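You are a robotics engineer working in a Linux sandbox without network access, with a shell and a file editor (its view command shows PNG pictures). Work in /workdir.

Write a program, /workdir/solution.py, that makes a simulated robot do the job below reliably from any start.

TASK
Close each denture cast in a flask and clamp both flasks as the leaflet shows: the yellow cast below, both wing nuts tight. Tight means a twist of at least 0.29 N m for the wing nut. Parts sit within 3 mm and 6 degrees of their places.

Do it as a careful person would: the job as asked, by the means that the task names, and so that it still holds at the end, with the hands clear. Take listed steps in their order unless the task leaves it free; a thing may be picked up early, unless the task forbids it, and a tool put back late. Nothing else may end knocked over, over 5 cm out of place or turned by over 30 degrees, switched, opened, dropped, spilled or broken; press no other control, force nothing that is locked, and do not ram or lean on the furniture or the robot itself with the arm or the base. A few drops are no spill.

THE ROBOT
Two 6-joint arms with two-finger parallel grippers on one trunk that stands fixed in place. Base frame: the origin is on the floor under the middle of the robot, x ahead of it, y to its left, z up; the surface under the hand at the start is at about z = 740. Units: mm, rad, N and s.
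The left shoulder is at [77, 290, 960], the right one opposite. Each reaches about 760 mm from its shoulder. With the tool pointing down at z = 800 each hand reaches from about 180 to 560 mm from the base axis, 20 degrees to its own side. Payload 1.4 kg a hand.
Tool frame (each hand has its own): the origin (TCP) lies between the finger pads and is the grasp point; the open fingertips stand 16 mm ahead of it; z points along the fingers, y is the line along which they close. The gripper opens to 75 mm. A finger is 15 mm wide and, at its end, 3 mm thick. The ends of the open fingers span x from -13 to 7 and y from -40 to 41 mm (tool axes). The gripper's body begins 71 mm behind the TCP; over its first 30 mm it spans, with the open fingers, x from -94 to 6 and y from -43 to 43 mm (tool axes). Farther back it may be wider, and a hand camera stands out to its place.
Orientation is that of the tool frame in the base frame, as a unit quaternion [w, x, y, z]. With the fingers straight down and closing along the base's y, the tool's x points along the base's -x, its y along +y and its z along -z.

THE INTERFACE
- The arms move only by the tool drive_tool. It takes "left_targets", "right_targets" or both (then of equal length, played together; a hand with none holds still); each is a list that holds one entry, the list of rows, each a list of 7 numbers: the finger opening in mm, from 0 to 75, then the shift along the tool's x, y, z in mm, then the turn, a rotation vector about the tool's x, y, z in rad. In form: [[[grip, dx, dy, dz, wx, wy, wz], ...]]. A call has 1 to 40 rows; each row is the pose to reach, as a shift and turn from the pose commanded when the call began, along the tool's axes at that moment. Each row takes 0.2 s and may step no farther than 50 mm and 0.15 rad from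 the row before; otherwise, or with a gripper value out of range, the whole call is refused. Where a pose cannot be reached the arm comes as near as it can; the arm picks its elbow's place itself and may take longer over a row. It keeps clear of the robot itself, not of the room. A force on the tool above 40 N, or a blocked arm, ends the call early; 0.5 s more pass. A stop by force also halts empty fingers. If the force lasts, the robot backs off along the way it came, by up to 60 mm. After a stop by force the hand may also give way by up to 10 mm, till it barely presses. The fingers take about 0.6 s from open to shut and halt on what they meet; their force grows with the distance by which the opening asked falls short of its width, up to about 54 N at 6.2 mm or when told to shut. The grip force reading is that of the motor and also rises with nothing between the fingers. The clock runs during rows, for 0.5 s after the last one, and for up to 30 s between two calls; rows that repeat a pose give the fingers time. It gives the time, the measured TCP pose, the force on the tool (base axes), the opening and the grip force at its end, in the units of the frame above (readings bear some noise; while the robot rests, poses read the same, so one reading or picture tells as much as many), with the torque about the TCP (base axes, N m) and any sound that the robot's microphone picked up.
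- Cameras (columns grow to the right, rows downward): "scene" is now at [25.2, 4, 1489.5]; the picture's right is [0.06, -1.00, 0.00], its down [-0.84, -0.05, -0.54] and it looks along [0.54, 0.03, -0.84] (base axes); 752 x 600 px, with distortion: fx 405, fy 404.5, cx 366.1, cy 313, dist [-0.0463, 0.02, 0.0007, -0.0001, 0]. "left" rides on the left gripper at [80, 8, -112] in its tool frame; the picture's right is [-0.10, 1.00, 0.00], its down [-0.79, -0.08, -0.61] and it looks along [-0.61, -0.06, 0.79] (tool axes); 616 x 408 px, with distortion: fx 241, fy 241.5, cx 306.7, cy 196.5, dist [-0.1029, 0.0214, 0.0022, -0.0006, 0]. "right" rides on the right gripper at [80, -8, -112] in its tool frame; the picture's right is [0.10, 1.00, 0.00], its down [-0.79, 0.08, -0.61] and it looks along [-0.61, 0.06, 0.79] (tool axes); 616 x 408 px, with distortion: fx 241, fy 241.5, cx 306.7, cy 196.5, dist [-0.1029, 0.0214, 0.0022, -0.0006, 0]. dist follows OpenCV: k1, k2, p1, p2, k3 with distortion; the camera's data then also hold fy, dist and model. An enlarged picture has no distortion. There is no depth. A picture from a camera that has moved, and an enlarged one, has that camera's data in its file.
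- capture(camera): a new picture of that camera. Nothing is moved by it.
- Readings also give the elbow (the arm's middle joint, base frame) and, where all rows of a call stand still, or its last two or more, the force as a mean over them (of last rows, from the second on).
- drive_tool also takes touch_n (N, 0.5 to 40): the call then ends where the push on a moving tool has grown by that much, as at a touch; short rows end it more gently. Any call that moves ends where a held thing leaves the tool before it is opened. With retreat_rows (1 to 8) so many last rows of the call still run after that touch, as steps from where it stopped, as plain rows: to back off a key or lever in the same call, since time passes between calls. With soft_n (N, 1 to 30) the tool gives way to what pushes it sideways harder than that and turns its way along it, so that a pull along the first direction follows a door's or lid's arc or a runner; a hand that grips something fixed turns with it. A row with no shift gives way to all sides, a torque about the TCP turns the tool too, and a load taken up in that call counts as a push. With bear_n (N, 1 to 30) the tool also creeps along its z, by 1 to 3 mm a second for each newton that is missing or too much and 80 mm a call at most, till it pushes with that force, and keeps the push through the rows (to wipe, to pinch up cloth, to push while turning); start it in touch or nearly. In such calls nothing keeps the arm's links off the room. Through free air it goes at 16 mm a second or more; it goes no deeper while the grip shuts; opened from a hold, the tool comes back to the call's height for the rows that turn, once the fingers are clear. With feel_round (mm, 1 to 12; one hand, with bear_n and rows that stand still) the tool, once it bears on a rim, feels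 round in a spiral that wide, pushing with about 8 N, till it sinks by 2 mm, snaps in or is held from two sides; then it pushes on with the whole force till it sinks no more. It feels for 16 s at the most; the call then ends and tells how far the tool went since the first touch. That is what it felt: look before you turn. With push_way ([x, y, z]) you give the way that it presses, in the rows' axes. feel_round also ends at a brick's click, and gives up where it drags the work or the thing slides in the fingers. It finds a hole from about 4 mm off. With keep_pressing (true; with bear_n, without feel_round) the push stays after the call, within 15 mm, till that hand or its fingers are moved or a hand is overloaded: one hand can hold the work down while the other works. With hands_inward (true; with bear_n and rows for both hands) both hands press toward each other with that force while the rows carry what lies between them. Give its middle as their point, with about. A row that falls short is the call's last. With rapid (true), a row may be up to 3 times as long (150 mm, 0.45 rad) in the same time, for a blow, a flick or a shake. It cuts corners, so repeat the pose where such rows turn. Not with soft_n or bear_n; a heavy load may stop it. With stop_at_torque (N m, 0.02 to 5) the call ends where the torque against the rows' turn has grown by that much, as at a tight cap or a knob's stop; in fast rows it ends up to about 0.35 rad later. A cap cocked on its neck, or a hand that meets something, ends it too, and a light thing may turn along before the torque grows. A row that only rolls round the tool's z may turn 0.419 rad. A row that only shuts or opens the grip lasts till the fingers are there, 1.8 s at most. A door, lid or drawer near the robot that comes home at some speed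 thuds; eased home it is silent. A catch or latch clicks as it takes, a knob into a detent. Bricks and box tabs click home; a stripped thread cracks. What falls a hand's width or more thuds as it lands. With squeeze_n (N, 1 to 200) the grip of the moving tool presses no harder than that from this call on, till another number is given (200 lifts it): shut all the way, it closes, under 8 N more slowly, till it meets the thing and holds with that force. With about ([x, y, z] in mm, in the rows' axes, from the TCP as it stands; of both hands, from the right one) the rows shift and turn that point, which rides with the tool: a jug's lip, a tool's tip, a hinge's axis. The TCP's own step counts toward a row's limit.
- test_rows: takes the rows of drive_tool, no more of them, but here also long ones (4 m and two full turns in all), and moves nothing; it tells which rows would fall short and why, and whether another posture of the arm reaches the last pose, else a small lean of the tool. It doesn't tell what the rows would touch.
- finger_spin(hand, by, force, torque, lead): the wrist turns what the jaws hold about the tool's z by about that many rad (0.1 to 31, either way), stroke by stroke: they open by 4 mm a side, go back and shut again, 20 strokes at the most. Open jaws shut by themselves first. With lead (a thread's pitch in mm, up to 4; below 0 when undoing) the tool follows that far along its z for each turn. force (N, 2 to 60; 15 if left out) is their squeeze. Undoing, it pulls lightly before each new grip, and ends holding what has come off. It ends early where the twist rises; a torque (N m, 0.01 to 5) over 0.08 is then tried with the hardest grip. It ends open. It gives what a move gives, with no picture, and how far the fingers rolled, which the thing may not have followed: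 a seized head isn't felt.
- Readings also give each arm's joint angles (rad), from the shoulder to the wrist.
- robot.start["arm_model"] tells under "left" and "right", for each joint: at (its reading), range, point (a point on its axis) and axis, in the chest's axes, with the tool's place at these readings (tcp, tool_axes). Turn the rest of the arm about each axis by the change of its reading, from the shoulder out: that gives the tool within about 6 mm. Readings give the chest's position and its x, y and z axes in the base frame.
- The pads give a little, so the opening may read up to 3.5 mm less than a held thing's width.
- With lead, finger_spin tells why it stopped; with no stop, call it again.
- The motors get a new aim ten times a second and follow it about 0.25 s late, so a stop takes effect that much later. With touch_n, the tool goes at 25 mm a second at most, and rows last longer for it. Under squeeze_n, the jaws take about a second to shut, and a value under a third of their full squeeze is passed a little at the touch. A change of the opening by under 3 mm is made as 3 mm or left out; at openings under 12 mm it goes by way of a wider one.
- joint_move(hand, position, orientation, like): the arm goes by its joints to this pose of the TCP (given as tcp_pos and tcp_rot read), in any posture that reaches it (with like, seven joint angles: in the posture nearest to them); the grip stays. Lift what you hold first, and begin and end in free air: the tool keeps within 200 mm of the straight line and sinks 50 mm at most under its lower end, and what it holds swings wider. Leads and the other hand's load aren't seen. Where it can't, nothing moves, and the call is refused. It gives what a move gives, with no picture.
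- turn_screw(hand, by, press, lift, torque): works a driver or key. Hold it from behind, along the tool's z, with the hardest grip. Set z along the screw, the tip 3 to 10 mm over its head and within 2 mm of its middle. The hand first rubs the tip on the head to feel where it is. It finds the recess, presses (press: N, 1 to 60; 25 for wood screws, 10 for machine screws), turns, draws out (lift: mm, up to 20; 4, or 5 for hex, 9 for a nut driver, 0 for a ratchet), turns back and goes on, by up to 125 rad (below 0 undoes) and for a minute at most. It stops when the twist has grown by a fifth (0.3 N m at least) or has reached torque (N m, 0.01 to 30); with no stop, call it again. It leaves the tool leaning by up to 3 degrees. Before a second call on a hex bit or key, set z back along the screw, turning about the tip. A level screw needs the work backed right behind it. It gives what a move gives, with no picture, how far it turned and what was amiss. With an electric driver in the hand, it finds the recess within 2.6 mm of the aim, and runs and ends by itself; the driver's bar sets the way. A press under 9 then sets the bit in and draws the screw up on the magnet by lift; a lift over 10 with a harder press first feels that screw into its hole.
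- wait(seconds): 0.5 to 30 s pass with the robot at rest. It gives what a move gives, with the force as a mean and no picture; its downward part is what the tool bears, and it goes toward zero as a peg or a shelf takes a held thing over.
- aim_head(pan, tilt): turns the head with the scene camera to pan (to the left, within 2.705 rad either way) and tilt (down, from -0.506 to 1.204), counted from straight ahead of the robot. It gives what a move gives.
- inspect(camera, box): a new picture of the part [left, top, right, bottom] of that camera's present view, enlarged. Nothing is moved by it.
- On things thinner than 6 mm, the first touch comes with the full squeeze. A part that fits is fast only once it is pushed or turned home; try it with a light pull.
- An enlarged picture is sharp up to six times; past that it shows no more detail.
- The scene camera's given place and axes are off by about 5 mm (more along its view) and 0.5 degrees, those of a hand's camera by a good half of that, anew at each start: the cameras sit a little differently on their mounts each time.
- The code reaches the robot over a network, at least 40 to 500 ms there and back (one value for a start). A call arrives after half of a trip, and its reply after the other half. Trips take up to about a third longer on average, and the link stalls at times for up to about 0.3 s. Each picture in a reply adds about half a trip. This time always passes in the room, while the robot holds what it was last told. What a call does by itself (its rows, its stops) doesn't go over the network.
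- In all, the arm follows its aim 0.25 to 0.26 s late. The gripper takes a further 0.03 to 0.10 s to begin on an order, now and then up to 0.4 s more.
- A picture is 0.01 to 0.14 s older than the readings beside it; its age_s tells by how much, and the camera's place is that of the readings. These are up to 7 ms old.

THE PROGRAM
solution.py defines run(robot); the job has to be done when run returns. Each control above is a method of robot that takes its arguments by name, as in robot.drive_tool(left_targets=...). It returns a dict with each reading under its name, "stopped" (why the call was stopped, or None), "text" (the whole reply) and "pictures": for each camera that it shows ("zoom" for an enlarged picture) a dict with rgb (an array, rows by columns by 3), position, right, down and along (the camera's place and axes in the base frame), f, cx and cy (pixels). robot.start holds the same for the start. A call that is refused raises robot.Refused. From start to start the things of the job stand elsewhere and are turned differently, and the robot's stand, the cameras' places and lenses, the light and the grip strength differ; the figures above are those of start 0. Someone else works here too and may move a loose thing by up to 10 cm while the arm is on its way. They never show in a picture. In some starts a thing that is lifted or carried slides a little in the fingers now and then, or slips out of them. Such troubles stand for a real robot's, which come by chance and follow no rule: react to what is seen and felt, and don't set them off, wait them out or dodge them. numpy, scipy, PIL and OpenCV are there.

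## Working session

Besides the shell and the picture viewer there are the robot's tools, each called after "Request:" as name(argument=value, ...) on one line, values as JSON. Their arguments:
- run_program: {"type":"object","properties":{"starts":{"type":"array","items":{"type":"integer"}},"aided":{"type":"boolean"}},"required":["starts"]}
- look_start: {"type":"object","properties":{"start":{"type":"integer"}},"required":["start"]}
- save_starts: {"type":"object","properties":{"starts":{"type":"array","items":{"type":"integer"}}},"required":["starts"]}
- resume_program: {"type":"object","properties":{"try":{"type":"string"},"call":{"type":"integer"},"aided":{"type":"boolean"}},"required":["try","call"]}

Start 0 reads:
time: 0.0
left_tcp_pos: [305.6, 130.4, 968.8]
left_tcp_rot: [0.003, 0.009, 1.0, -0.01]
left_ft_force: [-0.2, 0.2, -0.4]
left_wrist_torque: [0.0, -0.01, 0.01]
left_opening: 75.0
left_finger_force: 0.0
left_joint angles: [0.524, 0.23, 0.0, 1.611, 1.285, 1.555, 0.506]
left_elbow: [129.8, 259.9, 1217.0]
right_tcp_pos: [307.8, -121.7, 990.5]
right_tcp_rot: [-0.002, -0.009, 1.0, 0.011]
right_ft_force: [0.5, -0.1, 0.2]
right_wrist_torque: [0.01, 0.01, -0.02]
right_opening: 75.0
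right_finger_force: 0.0
right_joint angles: [0.541, 0.264, 0.0, 1.485, 1.386, 1.55, 0.524]
right_elbow: [136.1, -254.0, 1214.8]
chest position: [-0.0, 0.2, 960.1]
chest axes: [[1.0, -0.0004, 0.0], [0.0004, 1.0, 0.0], [0.0, 0.0, 1.0]]
head pan, tilt: [0.056, 1.004]
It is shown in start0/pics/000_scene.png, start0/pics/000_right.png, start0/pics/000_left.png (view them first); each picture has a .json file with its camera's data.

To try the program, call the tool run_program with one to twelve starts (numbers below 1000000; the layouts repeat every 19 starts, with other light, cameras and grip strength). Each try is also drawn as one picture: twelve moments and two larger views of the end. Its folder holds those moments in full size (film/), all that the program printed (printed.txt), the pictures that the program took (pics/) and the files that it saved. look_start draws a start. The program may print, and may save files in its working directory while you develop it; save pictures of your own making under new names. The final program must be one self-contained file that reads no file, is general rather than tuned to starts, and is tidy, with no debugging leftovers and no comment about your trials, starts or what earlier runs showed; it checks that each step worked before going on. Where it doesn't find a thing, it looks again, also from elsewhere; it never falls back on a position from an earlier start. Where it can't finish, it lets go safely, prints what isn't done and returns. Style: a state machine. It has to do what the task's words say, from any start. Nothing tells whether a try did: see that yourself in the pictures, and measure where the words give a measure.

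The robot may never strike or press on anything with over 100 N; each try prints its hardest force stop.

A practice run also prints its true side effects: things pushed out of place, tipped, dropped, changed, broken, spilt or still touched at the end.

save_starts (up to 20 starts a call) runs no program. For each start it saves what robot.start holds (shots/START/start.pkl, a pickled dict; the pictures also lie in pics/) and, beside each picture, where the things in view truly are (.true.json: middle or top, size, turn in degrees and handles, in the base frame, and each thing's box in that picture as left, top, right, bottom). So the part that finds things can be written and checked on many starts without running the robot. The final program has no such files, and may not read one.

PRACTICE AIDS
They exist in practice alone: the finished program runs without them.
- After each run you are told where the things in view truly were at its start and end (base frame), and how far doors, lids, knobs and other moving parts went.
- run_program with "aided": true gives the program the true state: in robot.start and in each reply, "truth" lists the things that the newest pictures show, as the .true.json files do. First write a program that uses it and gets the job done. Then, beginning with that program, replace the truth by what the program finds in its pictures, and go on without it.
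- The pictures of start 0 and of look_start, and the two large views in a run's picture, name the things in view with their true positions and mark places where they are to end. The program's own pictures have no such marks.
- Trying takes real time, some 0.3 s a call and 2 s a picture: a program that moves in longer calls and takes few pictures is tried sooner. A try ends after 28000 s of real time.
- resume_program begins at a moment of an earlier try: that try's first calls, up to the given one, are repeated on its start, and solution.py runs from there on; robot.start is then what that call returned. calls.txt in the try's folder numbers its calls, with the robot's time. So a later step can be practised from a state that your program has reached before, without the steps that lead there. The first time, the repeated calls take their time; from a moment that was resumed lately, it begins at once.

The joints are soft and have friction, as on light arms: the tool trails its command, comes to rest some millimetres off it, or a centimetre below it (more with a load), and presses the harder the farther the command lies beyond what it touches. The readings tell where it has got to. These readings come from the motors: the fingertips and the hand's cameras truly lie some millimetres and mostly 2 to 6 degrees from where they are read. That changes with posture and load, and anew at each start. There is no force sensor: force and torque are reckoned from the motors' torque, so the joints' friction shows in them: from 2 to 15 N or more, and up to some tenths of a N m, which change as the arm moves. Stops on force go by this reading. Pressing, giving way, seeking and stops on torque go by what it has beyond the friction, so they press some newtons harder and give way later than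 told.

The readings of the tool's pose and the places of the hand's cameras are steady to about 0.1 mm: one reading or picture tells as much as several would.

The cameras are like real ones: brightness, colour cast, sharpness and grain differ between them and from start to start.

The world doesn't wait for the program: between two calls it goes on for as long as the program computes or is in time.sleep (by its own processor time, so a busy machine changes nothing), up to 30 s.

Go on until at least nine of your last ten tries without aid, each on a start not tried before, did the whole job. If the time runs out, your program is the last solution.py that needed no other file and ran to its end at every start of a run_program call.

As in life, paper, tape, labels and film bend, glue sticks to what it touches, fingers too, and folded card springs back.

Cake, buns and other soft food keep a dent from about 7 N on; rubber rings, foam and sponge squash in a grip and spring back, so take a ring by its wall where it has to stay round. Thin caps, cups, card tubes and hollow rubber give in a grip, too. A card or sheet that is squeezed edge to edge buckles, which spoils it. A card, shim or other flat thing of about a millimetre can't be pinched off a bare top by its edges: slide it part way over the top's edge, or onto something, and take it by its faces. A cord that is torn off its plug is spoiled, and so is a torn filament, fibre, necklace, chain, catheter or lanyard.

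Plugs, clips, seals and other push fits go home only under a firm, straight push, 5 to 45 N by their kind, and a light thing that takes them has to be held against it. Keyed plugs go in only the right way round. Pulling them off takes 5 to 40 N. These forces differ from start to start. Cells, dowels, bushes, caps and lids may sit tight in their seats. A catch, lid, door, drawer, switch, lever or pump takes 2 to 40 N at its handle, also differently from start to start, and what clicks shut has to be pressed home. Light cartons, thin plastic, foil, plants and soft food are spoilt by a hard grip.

```bash
cd /workdir; ls -laR . | head -50; cat start0/pics/*.json; nproc; free -g; python3 -V
```

```text
.:
total 16
drwxr-xr-x  4 agent agent 4096 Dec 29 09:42 .
drwxr-xr-x 22 root  root  4096 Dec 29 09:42 ..
drwxr-xr-x  2 agent agent 4096 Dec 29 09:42 pics
drwxr-xr-x  3 agent agent 4096 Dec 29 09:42 start0

./pics:
total 8
drwxr-xr-x 2 agent agent 4096 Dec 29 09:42 .
drwxr-xr-x 4 agent agent 4096 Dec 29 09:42 ..

./start0:
total 12
drwxr-xr-x 3 agent agent 4096 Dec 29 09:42 .
drwxr-xr-x 4 agent agent 4096 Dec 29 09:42 ..
drwxr-xr-x 2 agent agent 4096 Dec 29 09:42 pics

./start0/pics:
total 1456
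drwxr-xr-x 2 agent agent   4096 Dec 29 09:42 .
drwxr-xr-x 3 agent agent   4096 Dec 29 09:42 ..
-rw-r--r-- 1 agent agent    277 Jan  1  1970 000_left.json
-rw-r--r-- 1 agent agent 374228 Jan  1  1970 000_left.png
-rw-r--r-- 1 agent agent    274 Jan  1  1970 000_right.json
-rw-r--r-- 1 agent agent 405487 Jan  1  1970 000_right.png
-rw-r--r-- 1 agent agent    267 Jan  1  1970 000_scene.json
-rw-r--r-- 1 agent agent 686625 Jan  1  1970 000_scene.png
{"position": [224.5, 141.6, 1079.7], "right": [0.1152, 0.9932, -0.0194], "down": [0.7828, -0.0787, 0.6173], "along": [0.6116, -0.0863, -0.7865], "f": 241.0, "cx": 306.7, "cy": 196.5, "fy": 241.5, "dist": [-0.1029, 0.0214, 0.0022, -0.0006, 0], "model": "radial", "age_s": 0.038}{"position": [227.4, -133.7, 1101.7], "right": [-0.1139, 0.9932, 0.024], "down": [0.7879, 0.0756, 0.611], "along": [0.6051, 0.0885, -0.7912], "f": 241.0, "cx": 306.7, "cy": 196.5, "fy": 241.5, "dist": [-0.1029, 0.0214, 0.0022, -0.0006, 0], "model": "radial", "age_s": 0.034}{"position": [25.2, 4.0, 1489.5], "right": [0.056, -0.9984, 0.0], "down": [-0.8424, -0.0472, -0.5367], "along": [0.5359, 0.03, -0.8438], "f": 405.0, "cx": 366.1, "cy": 313.0, "fy": 404.5, "dist": [-0.0463, 0.02, 0.0007, -0.0001, 0], "model": "radial", "age_s": 0.043}2
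               total        used        free      shared  buff/cache   available
Mem:               3           0           3           0           0           3
Swap:              0           0           0
Python 3.13.15
```

View /workdir/start0/pics/000_scene.png

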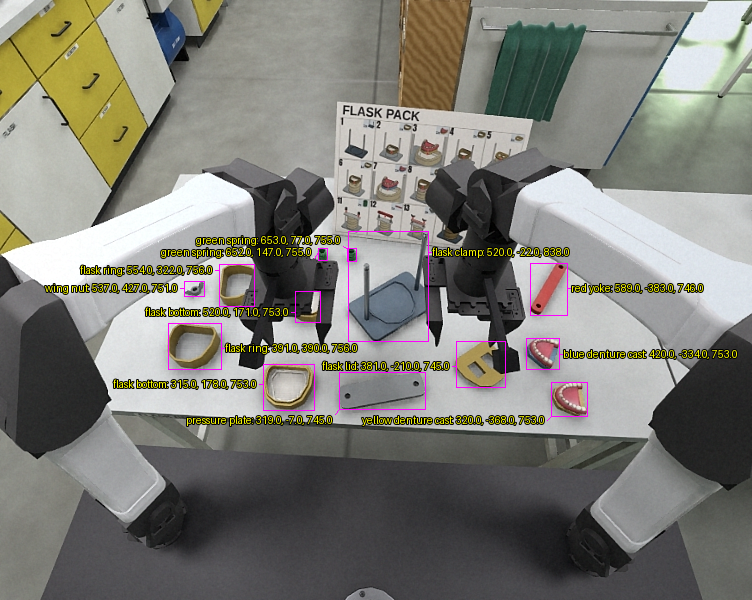

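View /workdir/start0/pics/000_right.png

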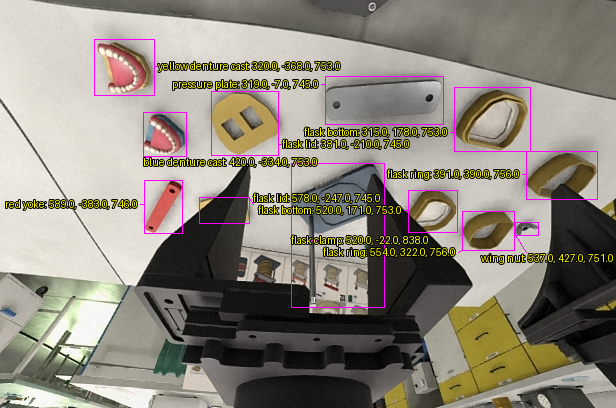

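View /workdir/start0/pics/000_left.png

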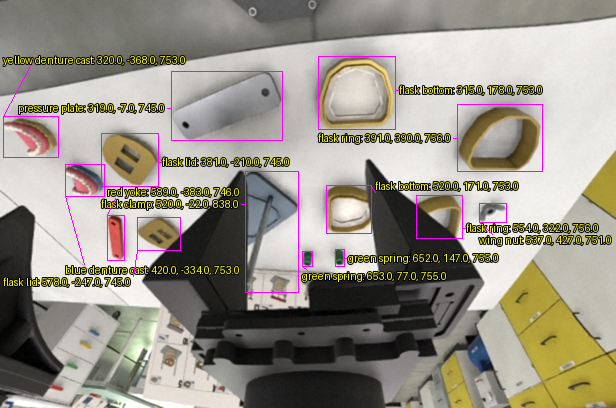

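Request:
save_starts(starts=[0,1,2,3,4,5,6,7,8,9,10,11,12,13,14,15,16,17,18])

```text
shots/0: start.pkl, pics/000_scene.true.json, pics/000_right.true.json, pics/000_left.true.json
shots/1: start.pkl, pics/000_scene.true.json, pics/000_right.true.json, pics/000_left.true.json
shots/2: start.pkl, pics/000_scene.true.json, pics/000_right.true.json, pics/000_left.true.json
shots/3: start.pkl, pics/000_scene.true.json, pics/000_right.true.json, pics/000_left.true.json
shots/4: start.pkl, pics/000_scene.true.json, pics/000_right.true.json, pics/000_left.true.json
shots/5: start.pkl, pics/000_scene.true.json, pics/000_right.true.json, pics/000_left.true.json
shots/6: start.pkl, pics/000_scene.true.json, pics/000_right.true.json, pics/000_left.true.json
shots/7: start.pkl, pics/000_scene.true.json, pics/000_right.true.json, pics/000_left.true.json
shots/8: start.pkl, pics/000_scene.true.json, pics/000_right.true.json, pics/000_left.true.json
shots/9: start.pkl, pics/000_scene.true.json, pics/000_right.true.json, pics/000_left.true.json
shots/10: start.pkl, pics/000_scene.true.json, pics/000_right.true.json, pics/000_left.true.json
shots/11: start.pkl, pics/000_scene.true.json, pics/000_right.true.json, pics/000_left.true.json
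shots/12: start.pkl, pics/000_scene.true.json, pics/000_right.true.json, pics/000_left.true.json
shots/13: start.pkl, pics/000_scene.true.json, pics/000_right.true.json, pics/000_left.true.json
shots/14: start.pkl, pics/000_scene.true.json, pics/000_right.true.json, pics/000_left.true.json
shots/15: start.pkl, pics/000_scene.true.json, pics/000_right.true.json, pics/000_left.true.json
shots/16: start.pkl, pics/000_scene.true.json, pics/000_right.true.json, pics/000_left.true.json
shots/17: start.pkl, pics/000_scene.true.json, pics/000_right.true.json, pics/000_left.true.json
shots/18: start.pkl, pics/000_scene.true.json, pics/000_right.true.json, pics/000_left.true.json
```

Request:
look_start(start=1)

```text
time: 0.0
left_tcp_pos: [300.6, 147.2, 1027.0]
left_tcp_rot: [0.006, 0.006, 1.0, -0.009]
left_ft_force: [0.2, 1.1, -0.7]
left_wrist_torque: [0.0, 0.01, -0.02]
left_opening: 75.0
left_finger_force: 0.0
left_joint angles: [0.489, 0.195, 0.0, 1.419, 1.508, 1.56, 0.476]
left_elbow: [123.1, 266.0, 1218.9]
right_tcp_pos: [314.4, -102.7, 969.3]
right_tcp_rot: [-0.002, -0.007, 1.0, 0.011]
right_ft_force: [-0.4, 0.5, -1.0]
right_wrist_torque: [-0.01, -0.05, 0.04]
right_opening: 75.0
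right_finger_force: 0.1
right_joint angles: [0.576, 0.323, 0.0, 1.491, 1.319, 1.55, 0.562]
right_elbow: [147.1, -243.1, 1210.2]
chest position: [0.0, 0.0, 959.9]
chest axes: [[1.0, 0.0, 0.0], [0.0, 1.0, 0.0], [0.0, 0.0, 1.0]]
head pan, tilt: [-0.005, 1.056]
pictures: runs/002_start1/pics/000_scene.png, runs/002_start1/pics/000_right.png, runs/002_start1/pics/000_left.png
```

```bash
cd /workdir; cat shots/0/pics/000_scene.true.json; echo; python3 -c "
import pickle
s=pickle.load(open('shots/0/start.pkl','rb'))
for k,v in s.items():
    if k=='pictures':
        for c,p in v.items(): print(c,{a:(b if a!='rgb' else b.shape) for a,b in p.items()})
    else: print(k,':',v)
"; ls shots/0/pics; pip list 2>/dev/null
```

```text
{"time_s": 0.0, "things": [{"name": "flask clamp", "centre": [520.0, -22.0, 838.0], "size": [172.0, 112.0, 196.0], "yaw": -52.0, "tilt": 0, "foot_top_z": [740.0, 936.0], "box": [348, 231, 428, 341]}, {"name": "flask bottom", "centre": [315.0, 178.0, 753.0], "size": [96.0, 85.0, 27.0], "yaw": -91.0, "tilt": 0, "foot_top_z": [740.0, 767.0], "box": [263, 364, 314, 410]}, {"name": "yellow denture cast", "centre": [320.0, -368.0, 753.0], "size": [66.0, 58.0, 26.0], "yaw": 177.0, "tilt": 0, "foot_top_z": [740.0, 766.0], "box": [551, 382, 587, 416]}, {"name": "flask ring", "centre": [391.0, 390.0, 756.0], "size": [96.0, 85.0, 32.0], "yaw": -94.0, "tilt": 0, "foot_top_z": [740.0, 772.0], "box": [168, 323, 221, 369]}, {"name": "flask lid", "centre": [381.0, -210.0, 745.0], "size": [96.0, 85.0, 11.0], "yaw": -53.0, "tilt": 0, "foot_top_z": [740.0, 751.0], "box": [456, 341, 505, 387]}, {"name": "flask bottom", "centre": [520.0, 171.0, 753.0], "size": [96.0, 85.0, 27.0], "yaw": 175.0, "tilt": 0, "foot_top_z": [740.0, 767.0], "box": [295, 291, 320, 322]}, {"name":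 "blue denture cast", "centre": [420.0, -334.0, 753.0], "size": [66.0, 58.0, 26.0], "yaw": 154.0, "tilt": 0, "foot_top_z": [740.0, 766.0], "box": [526, 338, 559, 369]}, {"name": "flask ring", "centre": [554.0, 322.0, 756.0], "size": [96.0, 85.0, 32.0], "yaw": 8.0, "tilt": 0, "foot_top_z": [740.0, 772.0], "box": [219, 264, 254, 306]}, {"name": "flask lid", "centre": [578.0, -247.0, 745.0], "size": [96.0, 85.0, 11.0], "yaw": 116.0, "tilt": 0, "foot_top_z": [740.0, 751.0]}, {"name": "pressure plate", "centre": [319.0, -7.0, 745.0], "size": [166.0, 48.0, 10.0], "yaw": -76.0, "tilt": 0, "foot_top_z": [740.0, 750.0], "box": [339, 372, 425, 409]}, {"name": "red yoke", "centre": [589.0, -383.0, 746.0], "size": [166.0, 26.0, 12.0], "yaw": -33.0, "tilt": 0, "foot_top_z": [740.0, 752.0], "box": [530, 263, 567, 315]}, {"name": "green spring", "centre": [653.0, 77.0, 755.0], "size": [21.0, 21.0, 30.0], "yaw": -118.0, "tilt": 0, "foot_top_z": [740.0, 770.0], "box": [347, 248, 356, 261]}, {"name": "green spring", "centre": [652.0, 147.0, 755.0], "size": [21.0, 21.0, 30.0], "yaw": 157.0, "tilt": 0, "foot_top_z": [740.0, 770.0], "box": [318, 248, 327, 260]}, {"name": "wing nut", "centre": [537.0, 427.0, 751.0], "size": [48.0, 20.0, 23.0], "yaw": 130.0, "tilt": 0, "foot_top_z": [740.0, 763.0], "box": [184, 281, 204, 296]}]}
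stopped : None
text : time: 0.0
left_tcp_pos: [305.6, 130.4, 968.8]
left_tcp_rot: [0.003, 0.009, 1.0, -0.01]
left_ft_force: [-0.2, 0.2, -0.4]
left_wrist_torque: [0.0, -0.01, 0.01]
left_opening: 75.0
left_finger_force: 0.0
left_joint angles: [0.524, 0.23, 0.0, 1.611, 1.285, 1.555, 0.506]
left_elbow: [129.8, 259.9, 1217.0]
right_tcp_pos: [307.8, -121.7, 990.5]
right_tcp_rot: [-0.002, -0.009, 1.0, 0.011]
right_ft_force: [0.5, -0.1, 0.2]
right_wrist_torque: [0.01, 0.01, -0.02]
right_opening: 75.0
right_finger_force: 0.0
right_joint angles: [0.541, 0.264, 0.0, 1.485, 1.386, 1.55, 0.524]
right_elbow: [136.1, -254.0, 1214.8]
chest position: [-0.0, 0.2, 960.1]
chest axes: [[1.0, -0.0004, 0.0], [0.0004, 1.0, 0.0], [0.0, 0.0, 1.0]]
head pan, tilt: [0.056, 1.004]
time : 0.0
left_tcp_pos : [305.6, 130.4, 968.8]
left_tcp_rot : [0.003, 0.009, 1.0, -0.01]
left_ft_force : [-0.2, 0.2, -0.4]
left_wrist_torque : [0.0, -0.01, 0.01]
left_opening : 75.0
left_finger_force : 0.0
left_joint angles : [0.524, 0.23, 0.0, 1.611, 1.285, 1.555, 0.506]
left_elbow : [129.8, 259.9, 1217.0]
right_tcp_pos : [307.8, -121.7, 990.5]
right_tcp_rot : [-0.002, -0.009, 1.0, 0.011]
right_ft_force : [0.5, -0.1, 0.2]
right_wrist_torque : [0.01, 0.01, -0.02]
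right_opening : 75.0
right_finger_force : 0.0
right_joint angles : [0.541, 0.264, 0.0, 1.485, 1.386, 1.55, 0.524]
right_elbow : [136.1, -254.0, 1214.8]
chest position : [-0.0, 0.2, 960.1]
chest axes : [[1.0, -0.0004, 0.0], [0.0004, 1.0, 0.0], [0.0, 0.0, 1.0]]
head pan, tilt : [0.056, 1.004]
scene {'position': array([  25.2,    4. , 1489.5]), 'right': array([ 0.056 , -0.9984,  0.    ]), 'down': array([-0.8424, -0.0472, -0.5367]), 'along': array([ 0.5359,  0.03  , -0.8438]), 'f': 405.0, 'cx': 366.1, 'cy': 313.0, 'fy': 404.5, 'dist': array([-0.0463,  0.02  ,  0.0007, -0.0001,  0.    ]), 'model': 'radial', 'age_s': 0.043, 'rgb': (600, 752, 3)}
right {'position': array([ 227.4, -133.7, 1101.7]), 'right': array([-0.1139,  0.9932,  0.024 ]), 'down': array([0.7879, 0.0756, 0.611 ]), 'along': array([ 0.6051,  0.0885, -0.7912]), 'f': 241.0, 'cx': 306.7, 'cy': 196.5, 'fy': 241.5, 'dist': array([-0.1029,  0.0214,  0.0022, -0.0006,  0.    ]), 'model': 'radial', 'age_s': 0.034, 'rgb': (408, 616, 3)}
left {'position': array([ 224.5,  141.6, 1079.7]), 'right': array([ 0.1152,  0.9932, -0.0194]), 'down': array([ 0.7828, -0.0787,  0.6173]), 'along': array([ 0.6116, -0.0863, -0.7865]), 'f': 241.0, 'cx': 306.7, 'cy': 196.5, 'fy': 241.5, 'dist': array([-0.1029,  0.0214,  0.0022, -0.0006,  0.    ]), 'model': 'radial', 'age_s': 0.038, 'rgb': (408, 616, 3)}
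arm_model : {'left': {'at': [0.52325, 0.23056, 0.0, 1.61129, 1.28526, 1.55456, 0.50632], 'range': [[-2.58309, 3.01942], [-1.53589, 2.05949], [0.0, 0.0], [0.03491, 3.05433], [-1.53589, 1.53589], [0.03491, 3.10669], [-2.05949, 2.05949]], 'point': [[60.0, 300.0, -40.9], [77.3, 290.0, 0.0], [77.3, 290.0, 0.0], [129.6, 259.8, 257.0], [348.0, 133.9, 249.2], [383.1, 113.6, 175.8], [349.1, 132.6, 139.9]], 'axis': [[0.0, 0.0, -1.0], [0.4996, 0.8662, 0.0], [0.0, 0.0, 0.0], [0.4996, 0.8662, 0.0], [0.4996, 0.8662, 0.0], [0.8661, -0.4996, 0.0144], [-0.0044, 0.0212, 0.9998]], 'slides': [False, False, False, False, False, False, False], 'tcp': [305.6, 130.6, 8.7], 'tool_axes': [[-0.9998, 0.0169, -0.0047], [0.017, 0.9996, -0.0211], [0.0044, -0.0212, -0.9998]]}, 'right': {'at': [0.54088, 0.26337, 0.0, 1.4851, 1.38509, 1.5495, 0.52325], 'range': [[-2.58309, 3.01942], [-1.53589, 2.05949], [0.0, 0.0], [0.03491, 3.05433], [-1.53589, 1.53589], [0.03491, 3.10669], [-2.05949, 2.05949]], 'point': [[60.0, -300.0, -40.9], [77.1, -289.7, 0.0], [77.1, -289.7, 0.0], [136.0, -254.3, 254.9], [351.9, -124.7, 270.7], [386.3, -104.1, 197.0], [352.2, -123.6, 161.4]], 'axis': [[0.0, 0.0, 1.0], [-0.5148, 0.8573, 0.0], [0.0, 0.0, 0.0], [-0.5148, 0.8573, 0.0], [-0.5148, 0.8573, 0.0], [-0.8573, -0.5148, -0.0081], [-0.004, 0.0223, -0.9997]], 'slides': [False, False, False, False, False, False, False], 'tcp': [307.7, -121.5, 30.6], 'tool_axes': [[-0.9998, -0.0176, 0.0036], [-0.0175, 0.9996, 0.0224], [-0.004, 0.0223, -0.9997]]}}
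000_left.json
000_left.png
000_left.true.json
000_right.json
000_right.png
000_right.true.json
000_scene.json
000_scene.png
000_scene.true.json
```

View /workdir/runs/002_start1/pics/000_scene.png

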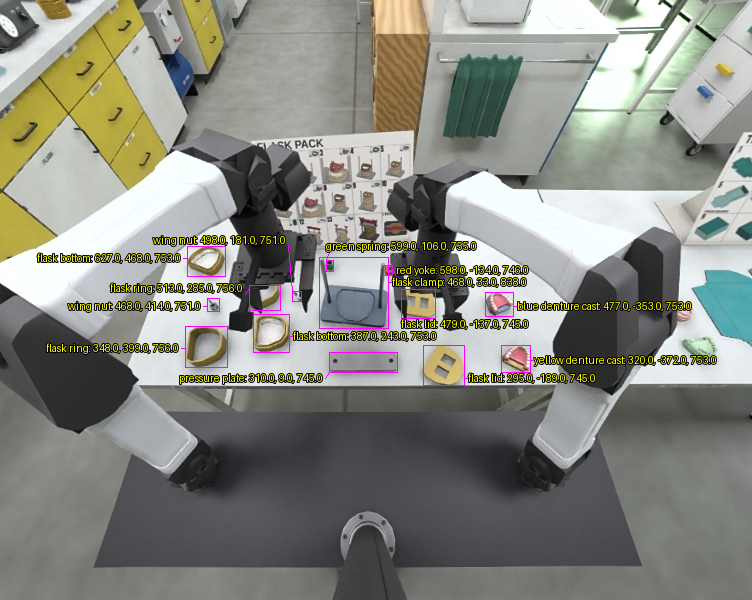

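```bash
cd /workdir; cat > tab.py <<'E'
import json,glob
for s in range(19):
    seen={}
    for c in ['scene','left','right']:
        for t in json.load(open(f'shots/{s}/pics/000_{c}.true.json'))['things']:
            seen[(t['name'],tuple(t['centre']))]=t
    print('--',s,len(seen))
    print('; '.join(f"{k[0].replace('flask ','').replace(' denture cast','')} {int(k[1][0])},{int(k[1][1])},{t['yaw']:.0f}" for k,t in sorted(seen.items())))
    print({k[0]:(t['size'],t['foot_top_z']) for k,t in seen.items() if k[0] in('flask clamp','flask ring')})
E
python3 tab.py
python3 -c "
import cv2,numpy as np
ims=[cv2.imread(f'shots/{s}/pics/000_scene.png')[80:460,60:700] for s in range(2,11)]
cv2.imwrite('m1.png',np.vstack([np.hstack(ims[i*3:i*3+3]) for i in range(3)]))
"
```

```text
-- 0 14
blue 420,-334,154; bottom 315,178,-91; bottom 520,171,175; clamp 520,-22,-52; lid 381,-210,-53; lid 578,-247,116; ring 391,390,-94; ring 554,322,8; green spring 652,147,157; green spring 653,77,-118; pressure plate 319,-7,-76; red yoke 589,-383,-33; wing nut 537,427,130; yellow 320,-368,177
{'flask clamp': ([172.0, 112.0, 196.0], [740.0, 936.0]), 'flask ring': ([96.0, 85.0, 32.0], [740.0, 772.0])}
-- 1 15
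blue 477,-353,115; bottom 387,243,5; bottom 627,468,67; clamp 468,33,-97; lid 295,-189,-33; lid 479,-137,79; ring 348,399,8; ring 513,285,12; green spring 578,165,145; green spring 599,106,-172; pressure plate 310,9,-90; red yoke 598,-134,-82; wing nut 468,414,41; wing nut 498,181,-112; yellow 320,-372,60
{'flask clamp': ([172.0, 112.0, 196.0], [740.0, 936.0]), 'flask ring': ([96.0, 85.0, 32.0], [740.0, 772.0])}
-- 2 15
blue 430,-421,63; bottom 351,64,15; bottom 498,63,86; clamp 453,-104,-90; lid 361,-277,130; lid 505,-311,-10; ring 349,222,69; ring 597,195,-93; green spring 431,332,-42; green spring 545,-160,73; pressure plate 334,-102,-80; red yoke 609,-101,82; wing nut 519,327,55; wing nut 594,59,-152; yellow 406,-556,-51
{'flask clamp': ([172.0, 112.0, 196.0], [740.0, 936.0]), 'flask ring': ([96.0, 85.0, 32.0], [740.0, 772.0])}
-- 3 16
blue 433,-455,-65; bottom 281,140,59; bottom 408,78,-95; clamp 481,-113,-72; lid 308,-225,-138; lid 526,-289,-84; ring 540,414,155; ring 577,240,-98; green spring 346,248,6; green spring 388,224,17; leaflet 696,-134,-93; pressure plate 301,-36,-82; red yoke 575,-443,-170; wing nut 341,348,-93; wing nut 545,65,18; yellow 343,-356,83
{'flask clamp': ([172.0, 112.0, 196.0], [740.0, 936.0]), 'flask ring': ([96.0, 85.0, 32.0], [740.0, 772.0])}
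-- 4 15
blue 506,-518,105; bottom 351,29,-91; bottom 519,31,-157; clamp 481,-187,15; lid 352,-397,-104; lid 493,-363,173; ring 323,194,-15; ring 466,181,-15; green spring 442,-54,-177; green spring 561,216,-80; pressure plate 323,-199,-76; red yoke 611,-382,-69; wing nut 618,230,-40; wing nut 624,-35,-118; yellow 321,-511,9
{'flask clamp': ([172.0, 112.0, 196.0], [740.0, 936.0]), 'flask ring': ([96.0, 85.0, 32.0], [740.0, 772.0])}
-- 5 15
blue 478,-451,-159; bottom 455,353,-87; bottom 541,108,-65; clamp 536,-149,3; lid 333,-255,-115; lid 489,-290,13; ring 380,186,72; ring 673,288,-13; green spring 462,1,11; green spring 721,108,60; pressure plate 324,-57,102; red yoke 616,-483,-126; wing nut 488,207,-164; wing nut 541,-43,60; yellow 353,-383,-9
{'flask clamp': ([172.0, 112.0, 196.0], [740.0, 936.0]), 'flask ring': ([96.0, 85.0, 32.0], [740.0, 772.0])}
-- 6 15
blue 484,-339,11; bottom 328,241,-8; bottom 452,183,-80; clamp 462,6,-96; lid 330,-203,-161; lid 473,-167,-122; ring 371,466,36; ring 565,300,-90; green spring 558,468,92; green spring 606,75,-99; pressure plate 314,5,-83; red yoke 576,-137,-99; wing nut 555,195,132; wing nut 699,365,7; yellow 490,-449,33
{'flask clamp': ([172.0, 112.0, 196.0], [740.0, 936.0]), 'flask ring': ([96.0, 85.0, 32.0], [740.0, 772.0])}
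-- 7 15
blue 534,-384,177; bottom 354,243,-10; bottom 540,135,172; clamp 512,-34,-70; lid 398,-230,-90; lid 499,-250,-90; ring 461,411,-180; ring 551,284,96; green spring 407,137,-74; green spring 555,412,171; pressure plate 374,-83,-91; red yoke 627,-312,100; wing nut 710,88,92; wing nut 736,247,52; yellow 394,-383,165
{'flask clamp': ([172.0, 112.0, 196.0], [740.0, 936.0]), 'flask ring': ([96.0, 85.0, 32.0], [740.0, 772.0])}
-- 8 15
blue 596,-384,-14; bottom 399,130,-90; bottom 517,145,178; clamp 503,-32,-93; lid 394,-248,-170; lid 519,-254,85; ring 405,345,77; ring 569,266,97; green spring 330,54,91; green spring 624,-22,103; pressure plate 365,-75,-99; red yoke 630,-233,-105; wing nut 453,247,8; wing nut 667,310,73; yellow 382,-403,140
{'flask clamp': ([172.0, 112.0, 196.0], [740.0, 936.0]), 'flask ring': ([96.0, 85.0, 32.0], [740.0, 772.0])}
-- 9 15
blue 322,-392,-30; bottom 300,154,-114; bottom 462,154,87; clamp 512,-38,104; lid 289,-186,-157; lid 438,-238,70; ring 313,379,-145; ring 499,283,106; green spring 400,241,32; green spring 631,314,-82; pressure plate 333,27,6; red yoke 584,-299,42; wing nut 431,389,126; wing nut 471,458,-10; yellow 452,-445,-47
{'flask clamp': ([172.0, 112.0, 196.0], [740.0, 936.0]), 'flask ring': ([96.0, 85.0, 32.0], [740.0, 772.0])}
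-- 10 15
blue 578,-474,-50; bottom 391,188,-1; bottom 552,118,163; clamp 502,-58,-90; lid 375,-196,-84; lid 520,-305,94; ring 386,369,-147; ring 580,344,-134; green spring 480,229,-93; green spring 573,-210,-44; pressure plate 380,31,97; red yoke 691,-375,-74; wing nut 607,-26,142; wing nut 622,225,-40; yellow 374,-378,72
{'flask clamp': ([172.0, 112.0, 196.0], [740.0, 936.0]), 'flask ring': ([96.0, 85.0, 32.0], [740.0, 772.0])}
-- 11 15
blue 460,-378,-105; bottom 336,217,-173; bottom 575,116,171; clamp 476,-45,-89; lid 323,-169,-74; lid 461,-238,168; ring 314,383,137; ring 498,284,-79; green spring 603,-118,128; green spring 672,218,-146; pressure plate 361,60,-80; red yoke 632,-344,67; wing nut 615,418,131; wing nut 647,-86,93; yellow 326,-407,-105
{'flask clamp': ([172.0, 112.0, 196.0], [740.0, 936.0]), 'flask ring': ([96.0, 85.0, 32.0], [740.0, 772.0])}
-- 12 15
blue 483,-203,141; bottom 364,176,-173; bottom 587,210,-96; clamp 468,8,-86; lid 359,-169,-95; lid 599,-11,-95; ring 330,394,173; ring 718,305,141; green spring 301,261,174; green spring 415,406,-113; pressure plate 303,3,93; red yoke 595,-231,-71; wing nut 510,403,-54; wing nut 603,315,123; yellow 426,-371,131
{'flask clamp': ([172.0, 112.0, 196.0], [740.0, 936.0]), 'flask ring': ([96.0, 85.0, 32.0], [740.0, 772.0])}
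-- 13 15
blue 500,-441,-15; bottom 393,138,-73; bottom 635,315,-88; clamp 553,-92,-10; lid 387,-191,-82; lid 622,-429,28; ring 387,264,-87; ring 515,405,95; green spring 426,398,30; green spring 502,239,133; pressure plate 378,-35,-102; red yoke 682,-330,-176; wing nut 501,34,4; wing nut 756,293,5; yellow 444,-307,62
{'flask clamp': ([172.0, 112.0, 196.0], [740.0, 936.0]), 'flask ring': ([96.0, 85.0, 32.0], [740.0, 772.0])}
-- 14 15
blue 490,-540,12; bottom 319,5,-138; bottom 486,30,146; clamp 485,-211,-87; lid 316,-367,3; lid 494,-387,162; ring 317,171,-117; ring 513,204,93; green spring 550,-65,-88; green spring 626,-78,-94; pressure plate 334,-194,-126; red yoke 617,-531,-136; wing nut 630,-125,-20; wing nut 723,183,87; yellow 353,-507,43
{'flask clamp': ([172.0, 112.0, 196.0], [740.0, 936.0]), 'flask ring': ([96.0, 85.0, 32.0], [740.0, 772.0])}
-- 15 15
blue 588,-445,13; bottom 442,190,-5; bottom 483,24,21; clamp 476,-216,-93; lid 335,-357,-113; lid 468,-376,-97; ring 302,116,-118; ring 608,-9,-99; green spring 558,190,-116; green spring 643,-243,-49; pressure plate 353,-161,78; red yoke 607,-584,-104; wing nut 548,260,37; wing nut 667,94,-103; yellow 313,-544,175
{'flask clamp': ([172.0, 112.0, 196.0], [740.0, 936.0]), 'flask ring': ([96.0, 85.0, 32.0], [740.0, 772.0])}
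-- 16 16
blue 321,-466,91; bottom 290,50,11; bottom 433,110,132; clamp 520,-179,3; lid 302,-357,176; lid 460,-401,-10; ring 282,194,-145; ring 632,271,-108; green spring 373,-182,107; green spring 534,231,72; leaflet 729,-137,-89; pressure plate 286,-196,-67; red yoke 569,-377,-83; wing nut 467,-47,21; wing nut 541,146,72; yellow 428,-553,-137
{'flask clamp': ([172.0, 112.0, 196.0], [740.0, 936.0]), 'flask ring': ([96.0, 85.0, 32.0], [740.0, 772.0])}
-- 17 15
blue 448,-431,-142; bottom 291,54,-165; bottom 470,181,-14; clamp 481,-113,88; lid 293,-365,-148; lid 341,-185,-62; ring 317,359,-86; ring 680,213,-99; green spring 382,151,-127; green spring 602,-69,62; pressure plate 289,-61,179; red yoke 640,-415,-134; wing nut 466,34,-93; wing nut 572,32,-99; yellow 309,-520,-18
{'flask clamp': ([172.0, 112.0, 196.0], [740.0, 936.0]), 'flask ring': ([96.0, 85.0, 32.0], [740.0, 772.0])}
-- 18 15
blue 278,-355,5; bottom 280,-4,-90; bottom 461,-20,-56; clamp 486,-213,6; lid 263,-488,-70; lid 444,-442,115; ring 278,147,-130; ring 430,156,-88; green spring 435,-351,80; green spring 479,-314,0; pressure plate 327,-205,-90; red yoke 568,-430,76; wing nut 561,214,61; wing nut 580,83,-118; yellow 284,-646,76
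{'flask clamp': ([172.0, 112.0, 196.0], [740.0, 936.0]), 'flask ring': ([96.0, 85.0, 32.0], [740.0, 772.0])}
```

View /workdir/m1.png

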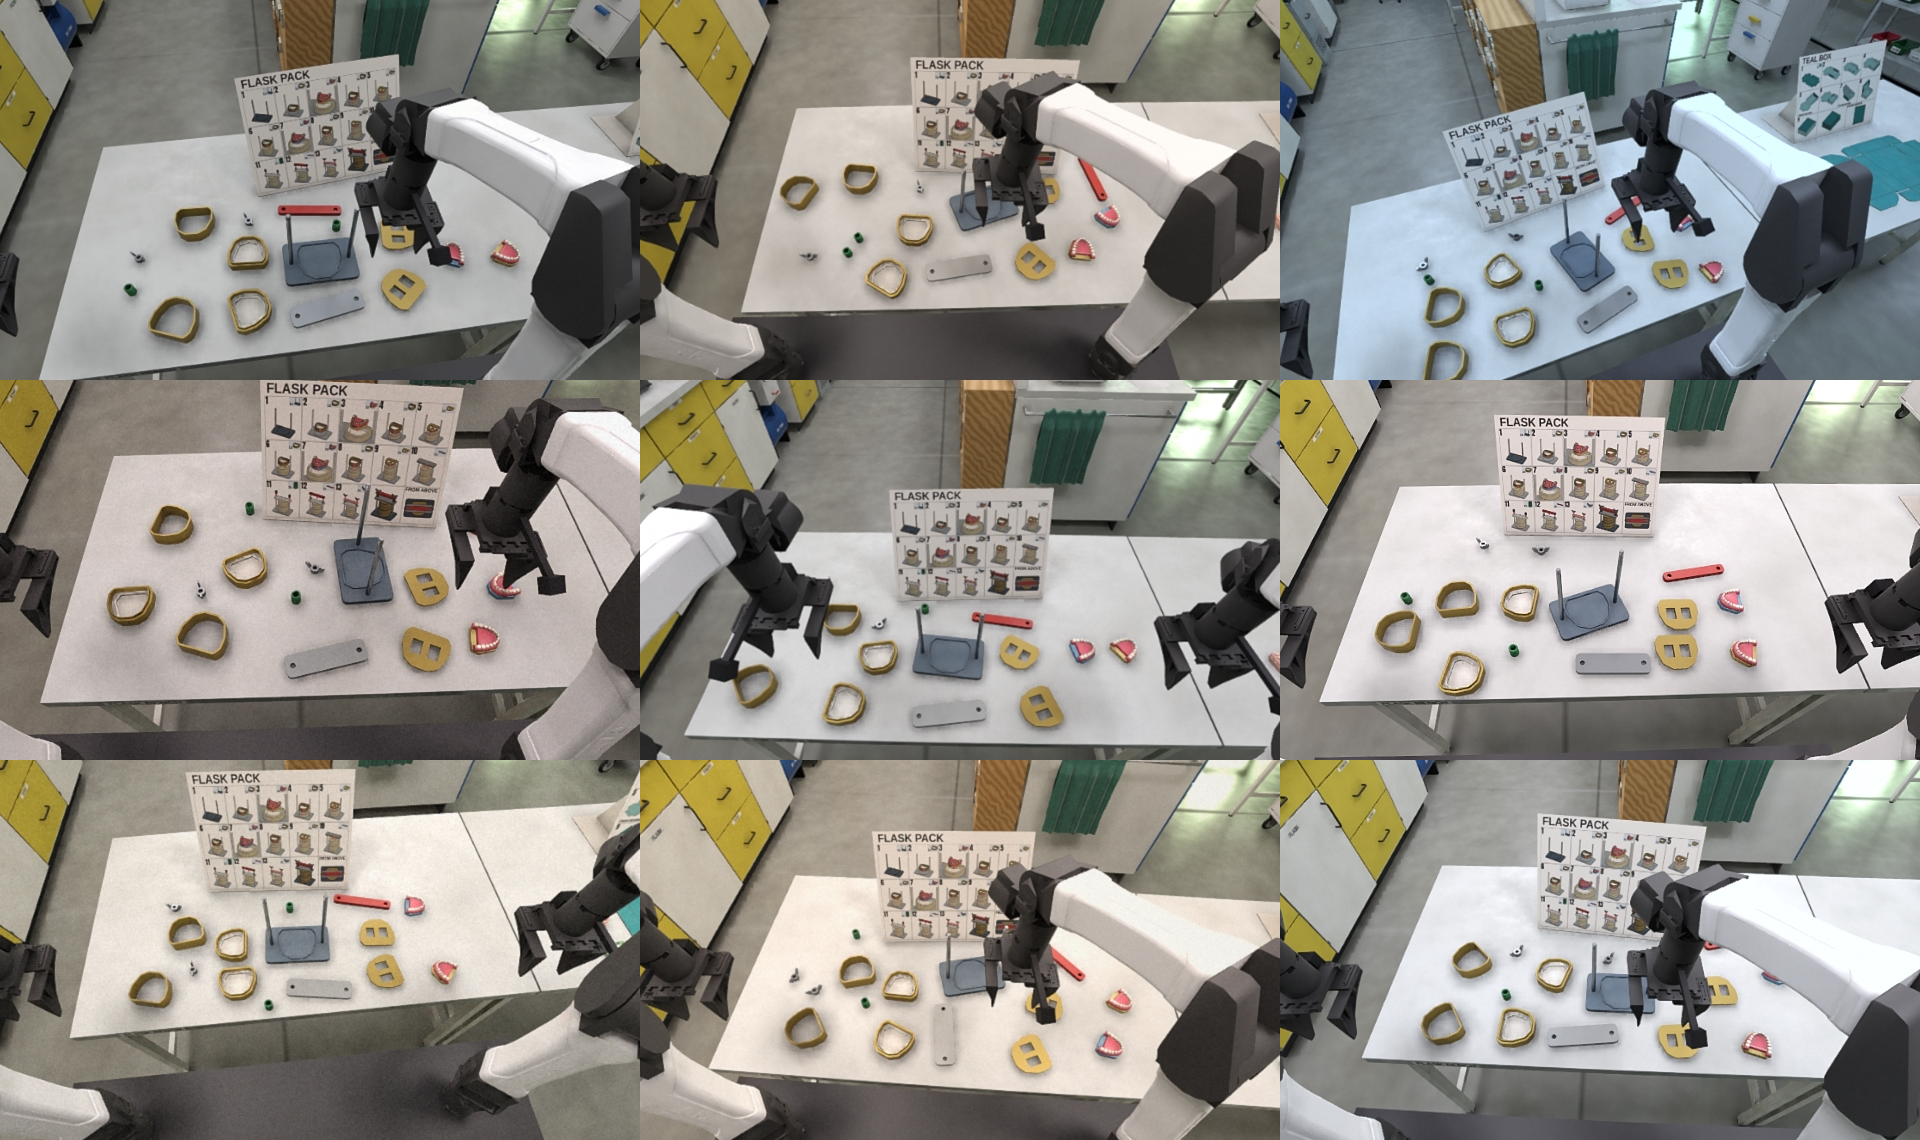

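```bash
cd /workdir; cat > solution.py <<'E'
import numpy as np, cv2, pickle
def run(robot):
    def z(name, box):
        r = robot.inspect(camera='scene', box=box)
        p = r['pictures']['zoom']
        print(name, {k:(v if k!='rgb' else v.shape) for k,v in p.items()}, r['time'] if 'time' in r else None)
        cv2.imwrite(name+'.png', p['rgb'][:,:,::-1])
        return r
    r=z('leaf', [265,108,450,248])
    print(r['text']); print(r.keys())
    z('leaf1',[270,125,370,200])
    z('leaf2',[345,125,445,200])
    z('leaf3',[270,170,370,245])
    z('leaf4',[345,170,445,245])
    z('a',[140,270,270,410])
    z('b',[310,240,430,350])
    z('c',[410,255,550,375])
    z('d',[240,225,350,275])
    print([a for a in dir(robot) if not a.startswith('_')])
E
```

```text
(no output)
```

Request:
run_program(starts=[7], aided=true)

```text
start 7: the program ran to its end; ended at 5 s after 9 calls; force stops 0; side effects: none; picture: runs/003_start7/film.png
truly, at the start (base frame, mm): flask clamp middle [512.0, -34.0, 838.0], turned -70.0 degrees; flask bottom middle [354.0, 243.0, 753.0], turned -10.0 degrees; yellow denture cast middle [394.0, -383.0, 753.0], turned 165.0 degrees; flask ring middle [461.0, 411.0, 756.0], turned -180.0 degrees; flask lid middle [398.0, -230.0, 745.0], turned -90.0 degrees; flask bottom middle [540.0, 135.0, 753.0], turned 172.0 degrees; blue denture cast middle [534.0, -384.0, 753.0], turned 177.0 degrees; flask ring middle [551.0, 284.0, 756.0], turned 96.0 degrees; flask lid middle [499.0, -250.0, 745.0], turned -90.0 degrees; pressure plate middle [374.0, -83.0, 745.0], turned -91.0 degrees; red yoke middle [627.0, -312.0, 746.0], turned 100.0 degrees; green spring middle [555.0, 412.0, 755.0], turned 171.0 degrees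; green spring middle [407.0, 137.0, 755.0], turned -74.0 degrees; wing nut middle [736.0, 247.0, 751.0], turned 52.0 degrees; wing nut middle [710.0, 88.0, 751.0], turned 92.0 degrees
truly, at the end (base frame, mm): flask clamp middle [512.0, -34.0, 838.0], turned -70.0 degrees; flask bottom middle [354.0, 243.0, 753.0], turned -10.0 degrees; yellow denture cast middle [394.0, -383.0, 753.0], turned 165.0 degrees; flask ring middle [461.0, 411.0, 756.0], turned -180.0 degrees; flask lid middle [398.0, -230.0, 745.0], turned -90.0 degrees; flask bottom middle [540.0, 135.0, 753.0], turned 172.0 degrees; blue denture cast middle [534.0, -384.0, 753.0], turned 177.0 degrees; flask ring middle [551.0, 284.0, 756.0], turned 96.0 degrees; flask lid middle [499.0, -250.0, 745.0], turned -90.0 degrees; pressure plate middle [374.0, -83.0, 745.0], turned -91.0 degrees; red yoke middle [627.0, -312.0, 746.0], turned 100.0 degrees; green spring middle [555.0, 412.0, 755.0], turned 171.0 degrees; green spring middle [407.0, 137.0, 755.0], turned -74.0 degrees; wing nut middle [736.0, 247.0, 751.0], turned 52.0 degrees; wing nut middle [710.0, 88.0, 751.0], turned 92.0 degrees
.0289, -0.9996,  0.    ]), 'down': array([-0.842 ,  0.0243, -0.5389]), 'along': array([ 0.5387, -0.0156, -0.8424]), 'f': 1470.4, 'cx': 410.8, 'cy': 847.3, 'age_s': 0.019, 'rgb': (599, 752, 3)} None
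4.00 times; it has an f, cx and cy of its own
dict_keys(['stopped', 'text', '4.00 times; it has an f, cx and cy of its own', 'truth', 'pictures'])
leaf1 {'position': array([  25.4,   -2. , 1489.6]), 'right': array([-0.0289, -0.9996,  0.    ]), 'down': array([-0.842 ,  0.0244, -0.5389]), 'along': array([ 0.5387, -0.0156, -0.8424]), 'f': 2725.3, 'cx': 722.4, 'cy': 1429.0, 'age_s': 0.022, 'rgb': (599, 752, 3)} None
leaf2 {'position': array([  25.4,   -2. , 1489.6]), 'right': array([-0.0289, -0.9996,  0.    ]), 'down': array([-0.842 ,  0.0244, -0.5389]), 'along': array([ 0.5387, -0.0156, -0.8424]), 'f': 2727.6, 'cx': 158.3, 'cy': 1429.7, 'age_s': 0.025, 'rgb': (599, 752, 3)} None
leaf3 {'position': array([  25.4,   -2. , 1489.6]), 'right': array([-0.0289, -0.9996,  0.    ]), 'down': array([-0.842 ,  0.0244, -0.5389]), 'along': array([ 0.5387, -0.0156, -0.8424]), 'f': 2736.9, 'cx': 722.3, 'cy': 1092.3, 'age_s': 0.038, 'rgb': (599, 752, 3)} None
leaf4 {'position': array([  25.4,   -2. , 1489.6]), 'right': array([-0.0289, -0.9996,  0.    ]), 'down': array([-0.842 ,  0.0244, -0.5389]), 'along': array([ 0.5387, -0.0156, -0.8424]), 'f': 2739.3, 'cx': 158.3, 'cy': 1092.3, 'age_s': 0.041, 'rgb': (599, 752, 3)} None
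a {'position': array([  25.4,   -2. , 1489.6]), 'right': array([-0.0289, -0.9996,  0.    ]), 'down': array([-0.842 ,  0.0244, -0.5389]), 'along': array([ 0.5387, -0.0156, -0.8424]), 'f': 1545.7, 'cx': 1061.9, 'cy': 184.1, 'age_s': 0.044, 'rgb': (599, 752, 3)} None
b {'position': array([  25.4,   -2. , 1489.6]), 'right': array([-0.0289, -0.9996,  0.    ]), 'down': array([-0.842 ,  0.0244, -0.5389]), 'along': array([ 0.5387, -0.0156, -0.8424]), 'f': 1994.3, 'cx': 354.5, 'cy': 397.9, 'age_s': 0.013, 'rgb': (599, 752, 3)} None
c {'position': array([  25.4,   -2. , 1489.6]), 'right': array([-0.0289, -0.9996,  0.    ]), 'down': array([-0.842 ,  0.0244, -0.5389]), 'along': array([ 0.5387, -0.0156, -0.8424]), 'f': 1811.5, 'cx': -190.8, 'cy': 289.9, 'age_s': 0.016, 'rgb': (599, 752, 3)} None
d {'position': array([  25.4,   -2. , 1489.6]), 'right': array([-0.0289, -0.9996,  0.    ]), 'down': array([-0.842 ,  0.0244, -0.5389]), 'along': array([ 0.5387, -0.0156, -0.8424]), 'f': 2489.9, 'cx': 860.7, 'cy': 729.6, 'age_s': 0.032, 'rgb': (599, 752, 3)} None
['Refused', 'start']
```

```bash
cd /workdir; ls -R runs/003_start7; cat runs/003_start7/calls.txt
```

```text
runs/003_start7:
a.png
b.png
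c.png
calls.txt
d.png
film
film.png
leaf.png
leaf1.png
leaf2.png
leaf3.png
leaf4.png
pics
printed.txt
solution.py

runs/003_start7/film:
00_0s.png
01_0s.png
02_0s.png
03_0s.png
04_0s.png
05_0s.png
06_5s.png
07_5s.png
08_5s.png
09_5s.png
10_5s.png
11_5s.png

runs/003_start7/pics:
000_left.json
000_left.png
000_right.json
000_right.png
000_scene.json
000_scene.png
001_zoom.json
001_zoom.png
002_zoom.json
002_zoom.png
003_zoom.json
003_zoom.png
004_zoom.json
004_zoom.png
005_zoom.json
005_zoom.png
006_zoom.json
006_zoom.png
007_zoom.json
007_zoom.png
008_zoom.json
008_zoom.png
009_zoom.json
009_zoom.png
1 0.2 s inspect
2 0.8 s inspect
3 1.4 s inspect
4 1.9 s inspect
5 2.5 s inspect
6 3.1 s inspect
7 3.6 s inspect
8 4.2 s inspect
9 4.8 s inspect
```

```bash
cd /workdir/runs/003_start7; python3 -c "
import cv2,numpy as np
r=lambda n:cv2.imread(n+'.png')
cv2.imwrite('/workdir/m1.png',np.vstack([np.hstack([r('leaf1'),r('leaf2')]),np.hstack([r('leaf3'),r('leaf4')])]))
cv2.imwrite('/workdir/m2.png',np.vstack([np.hstack([r('a'),r('b')]),np.hstack([r('c'),r('d')])]))
"
```

```text
(no output)
```

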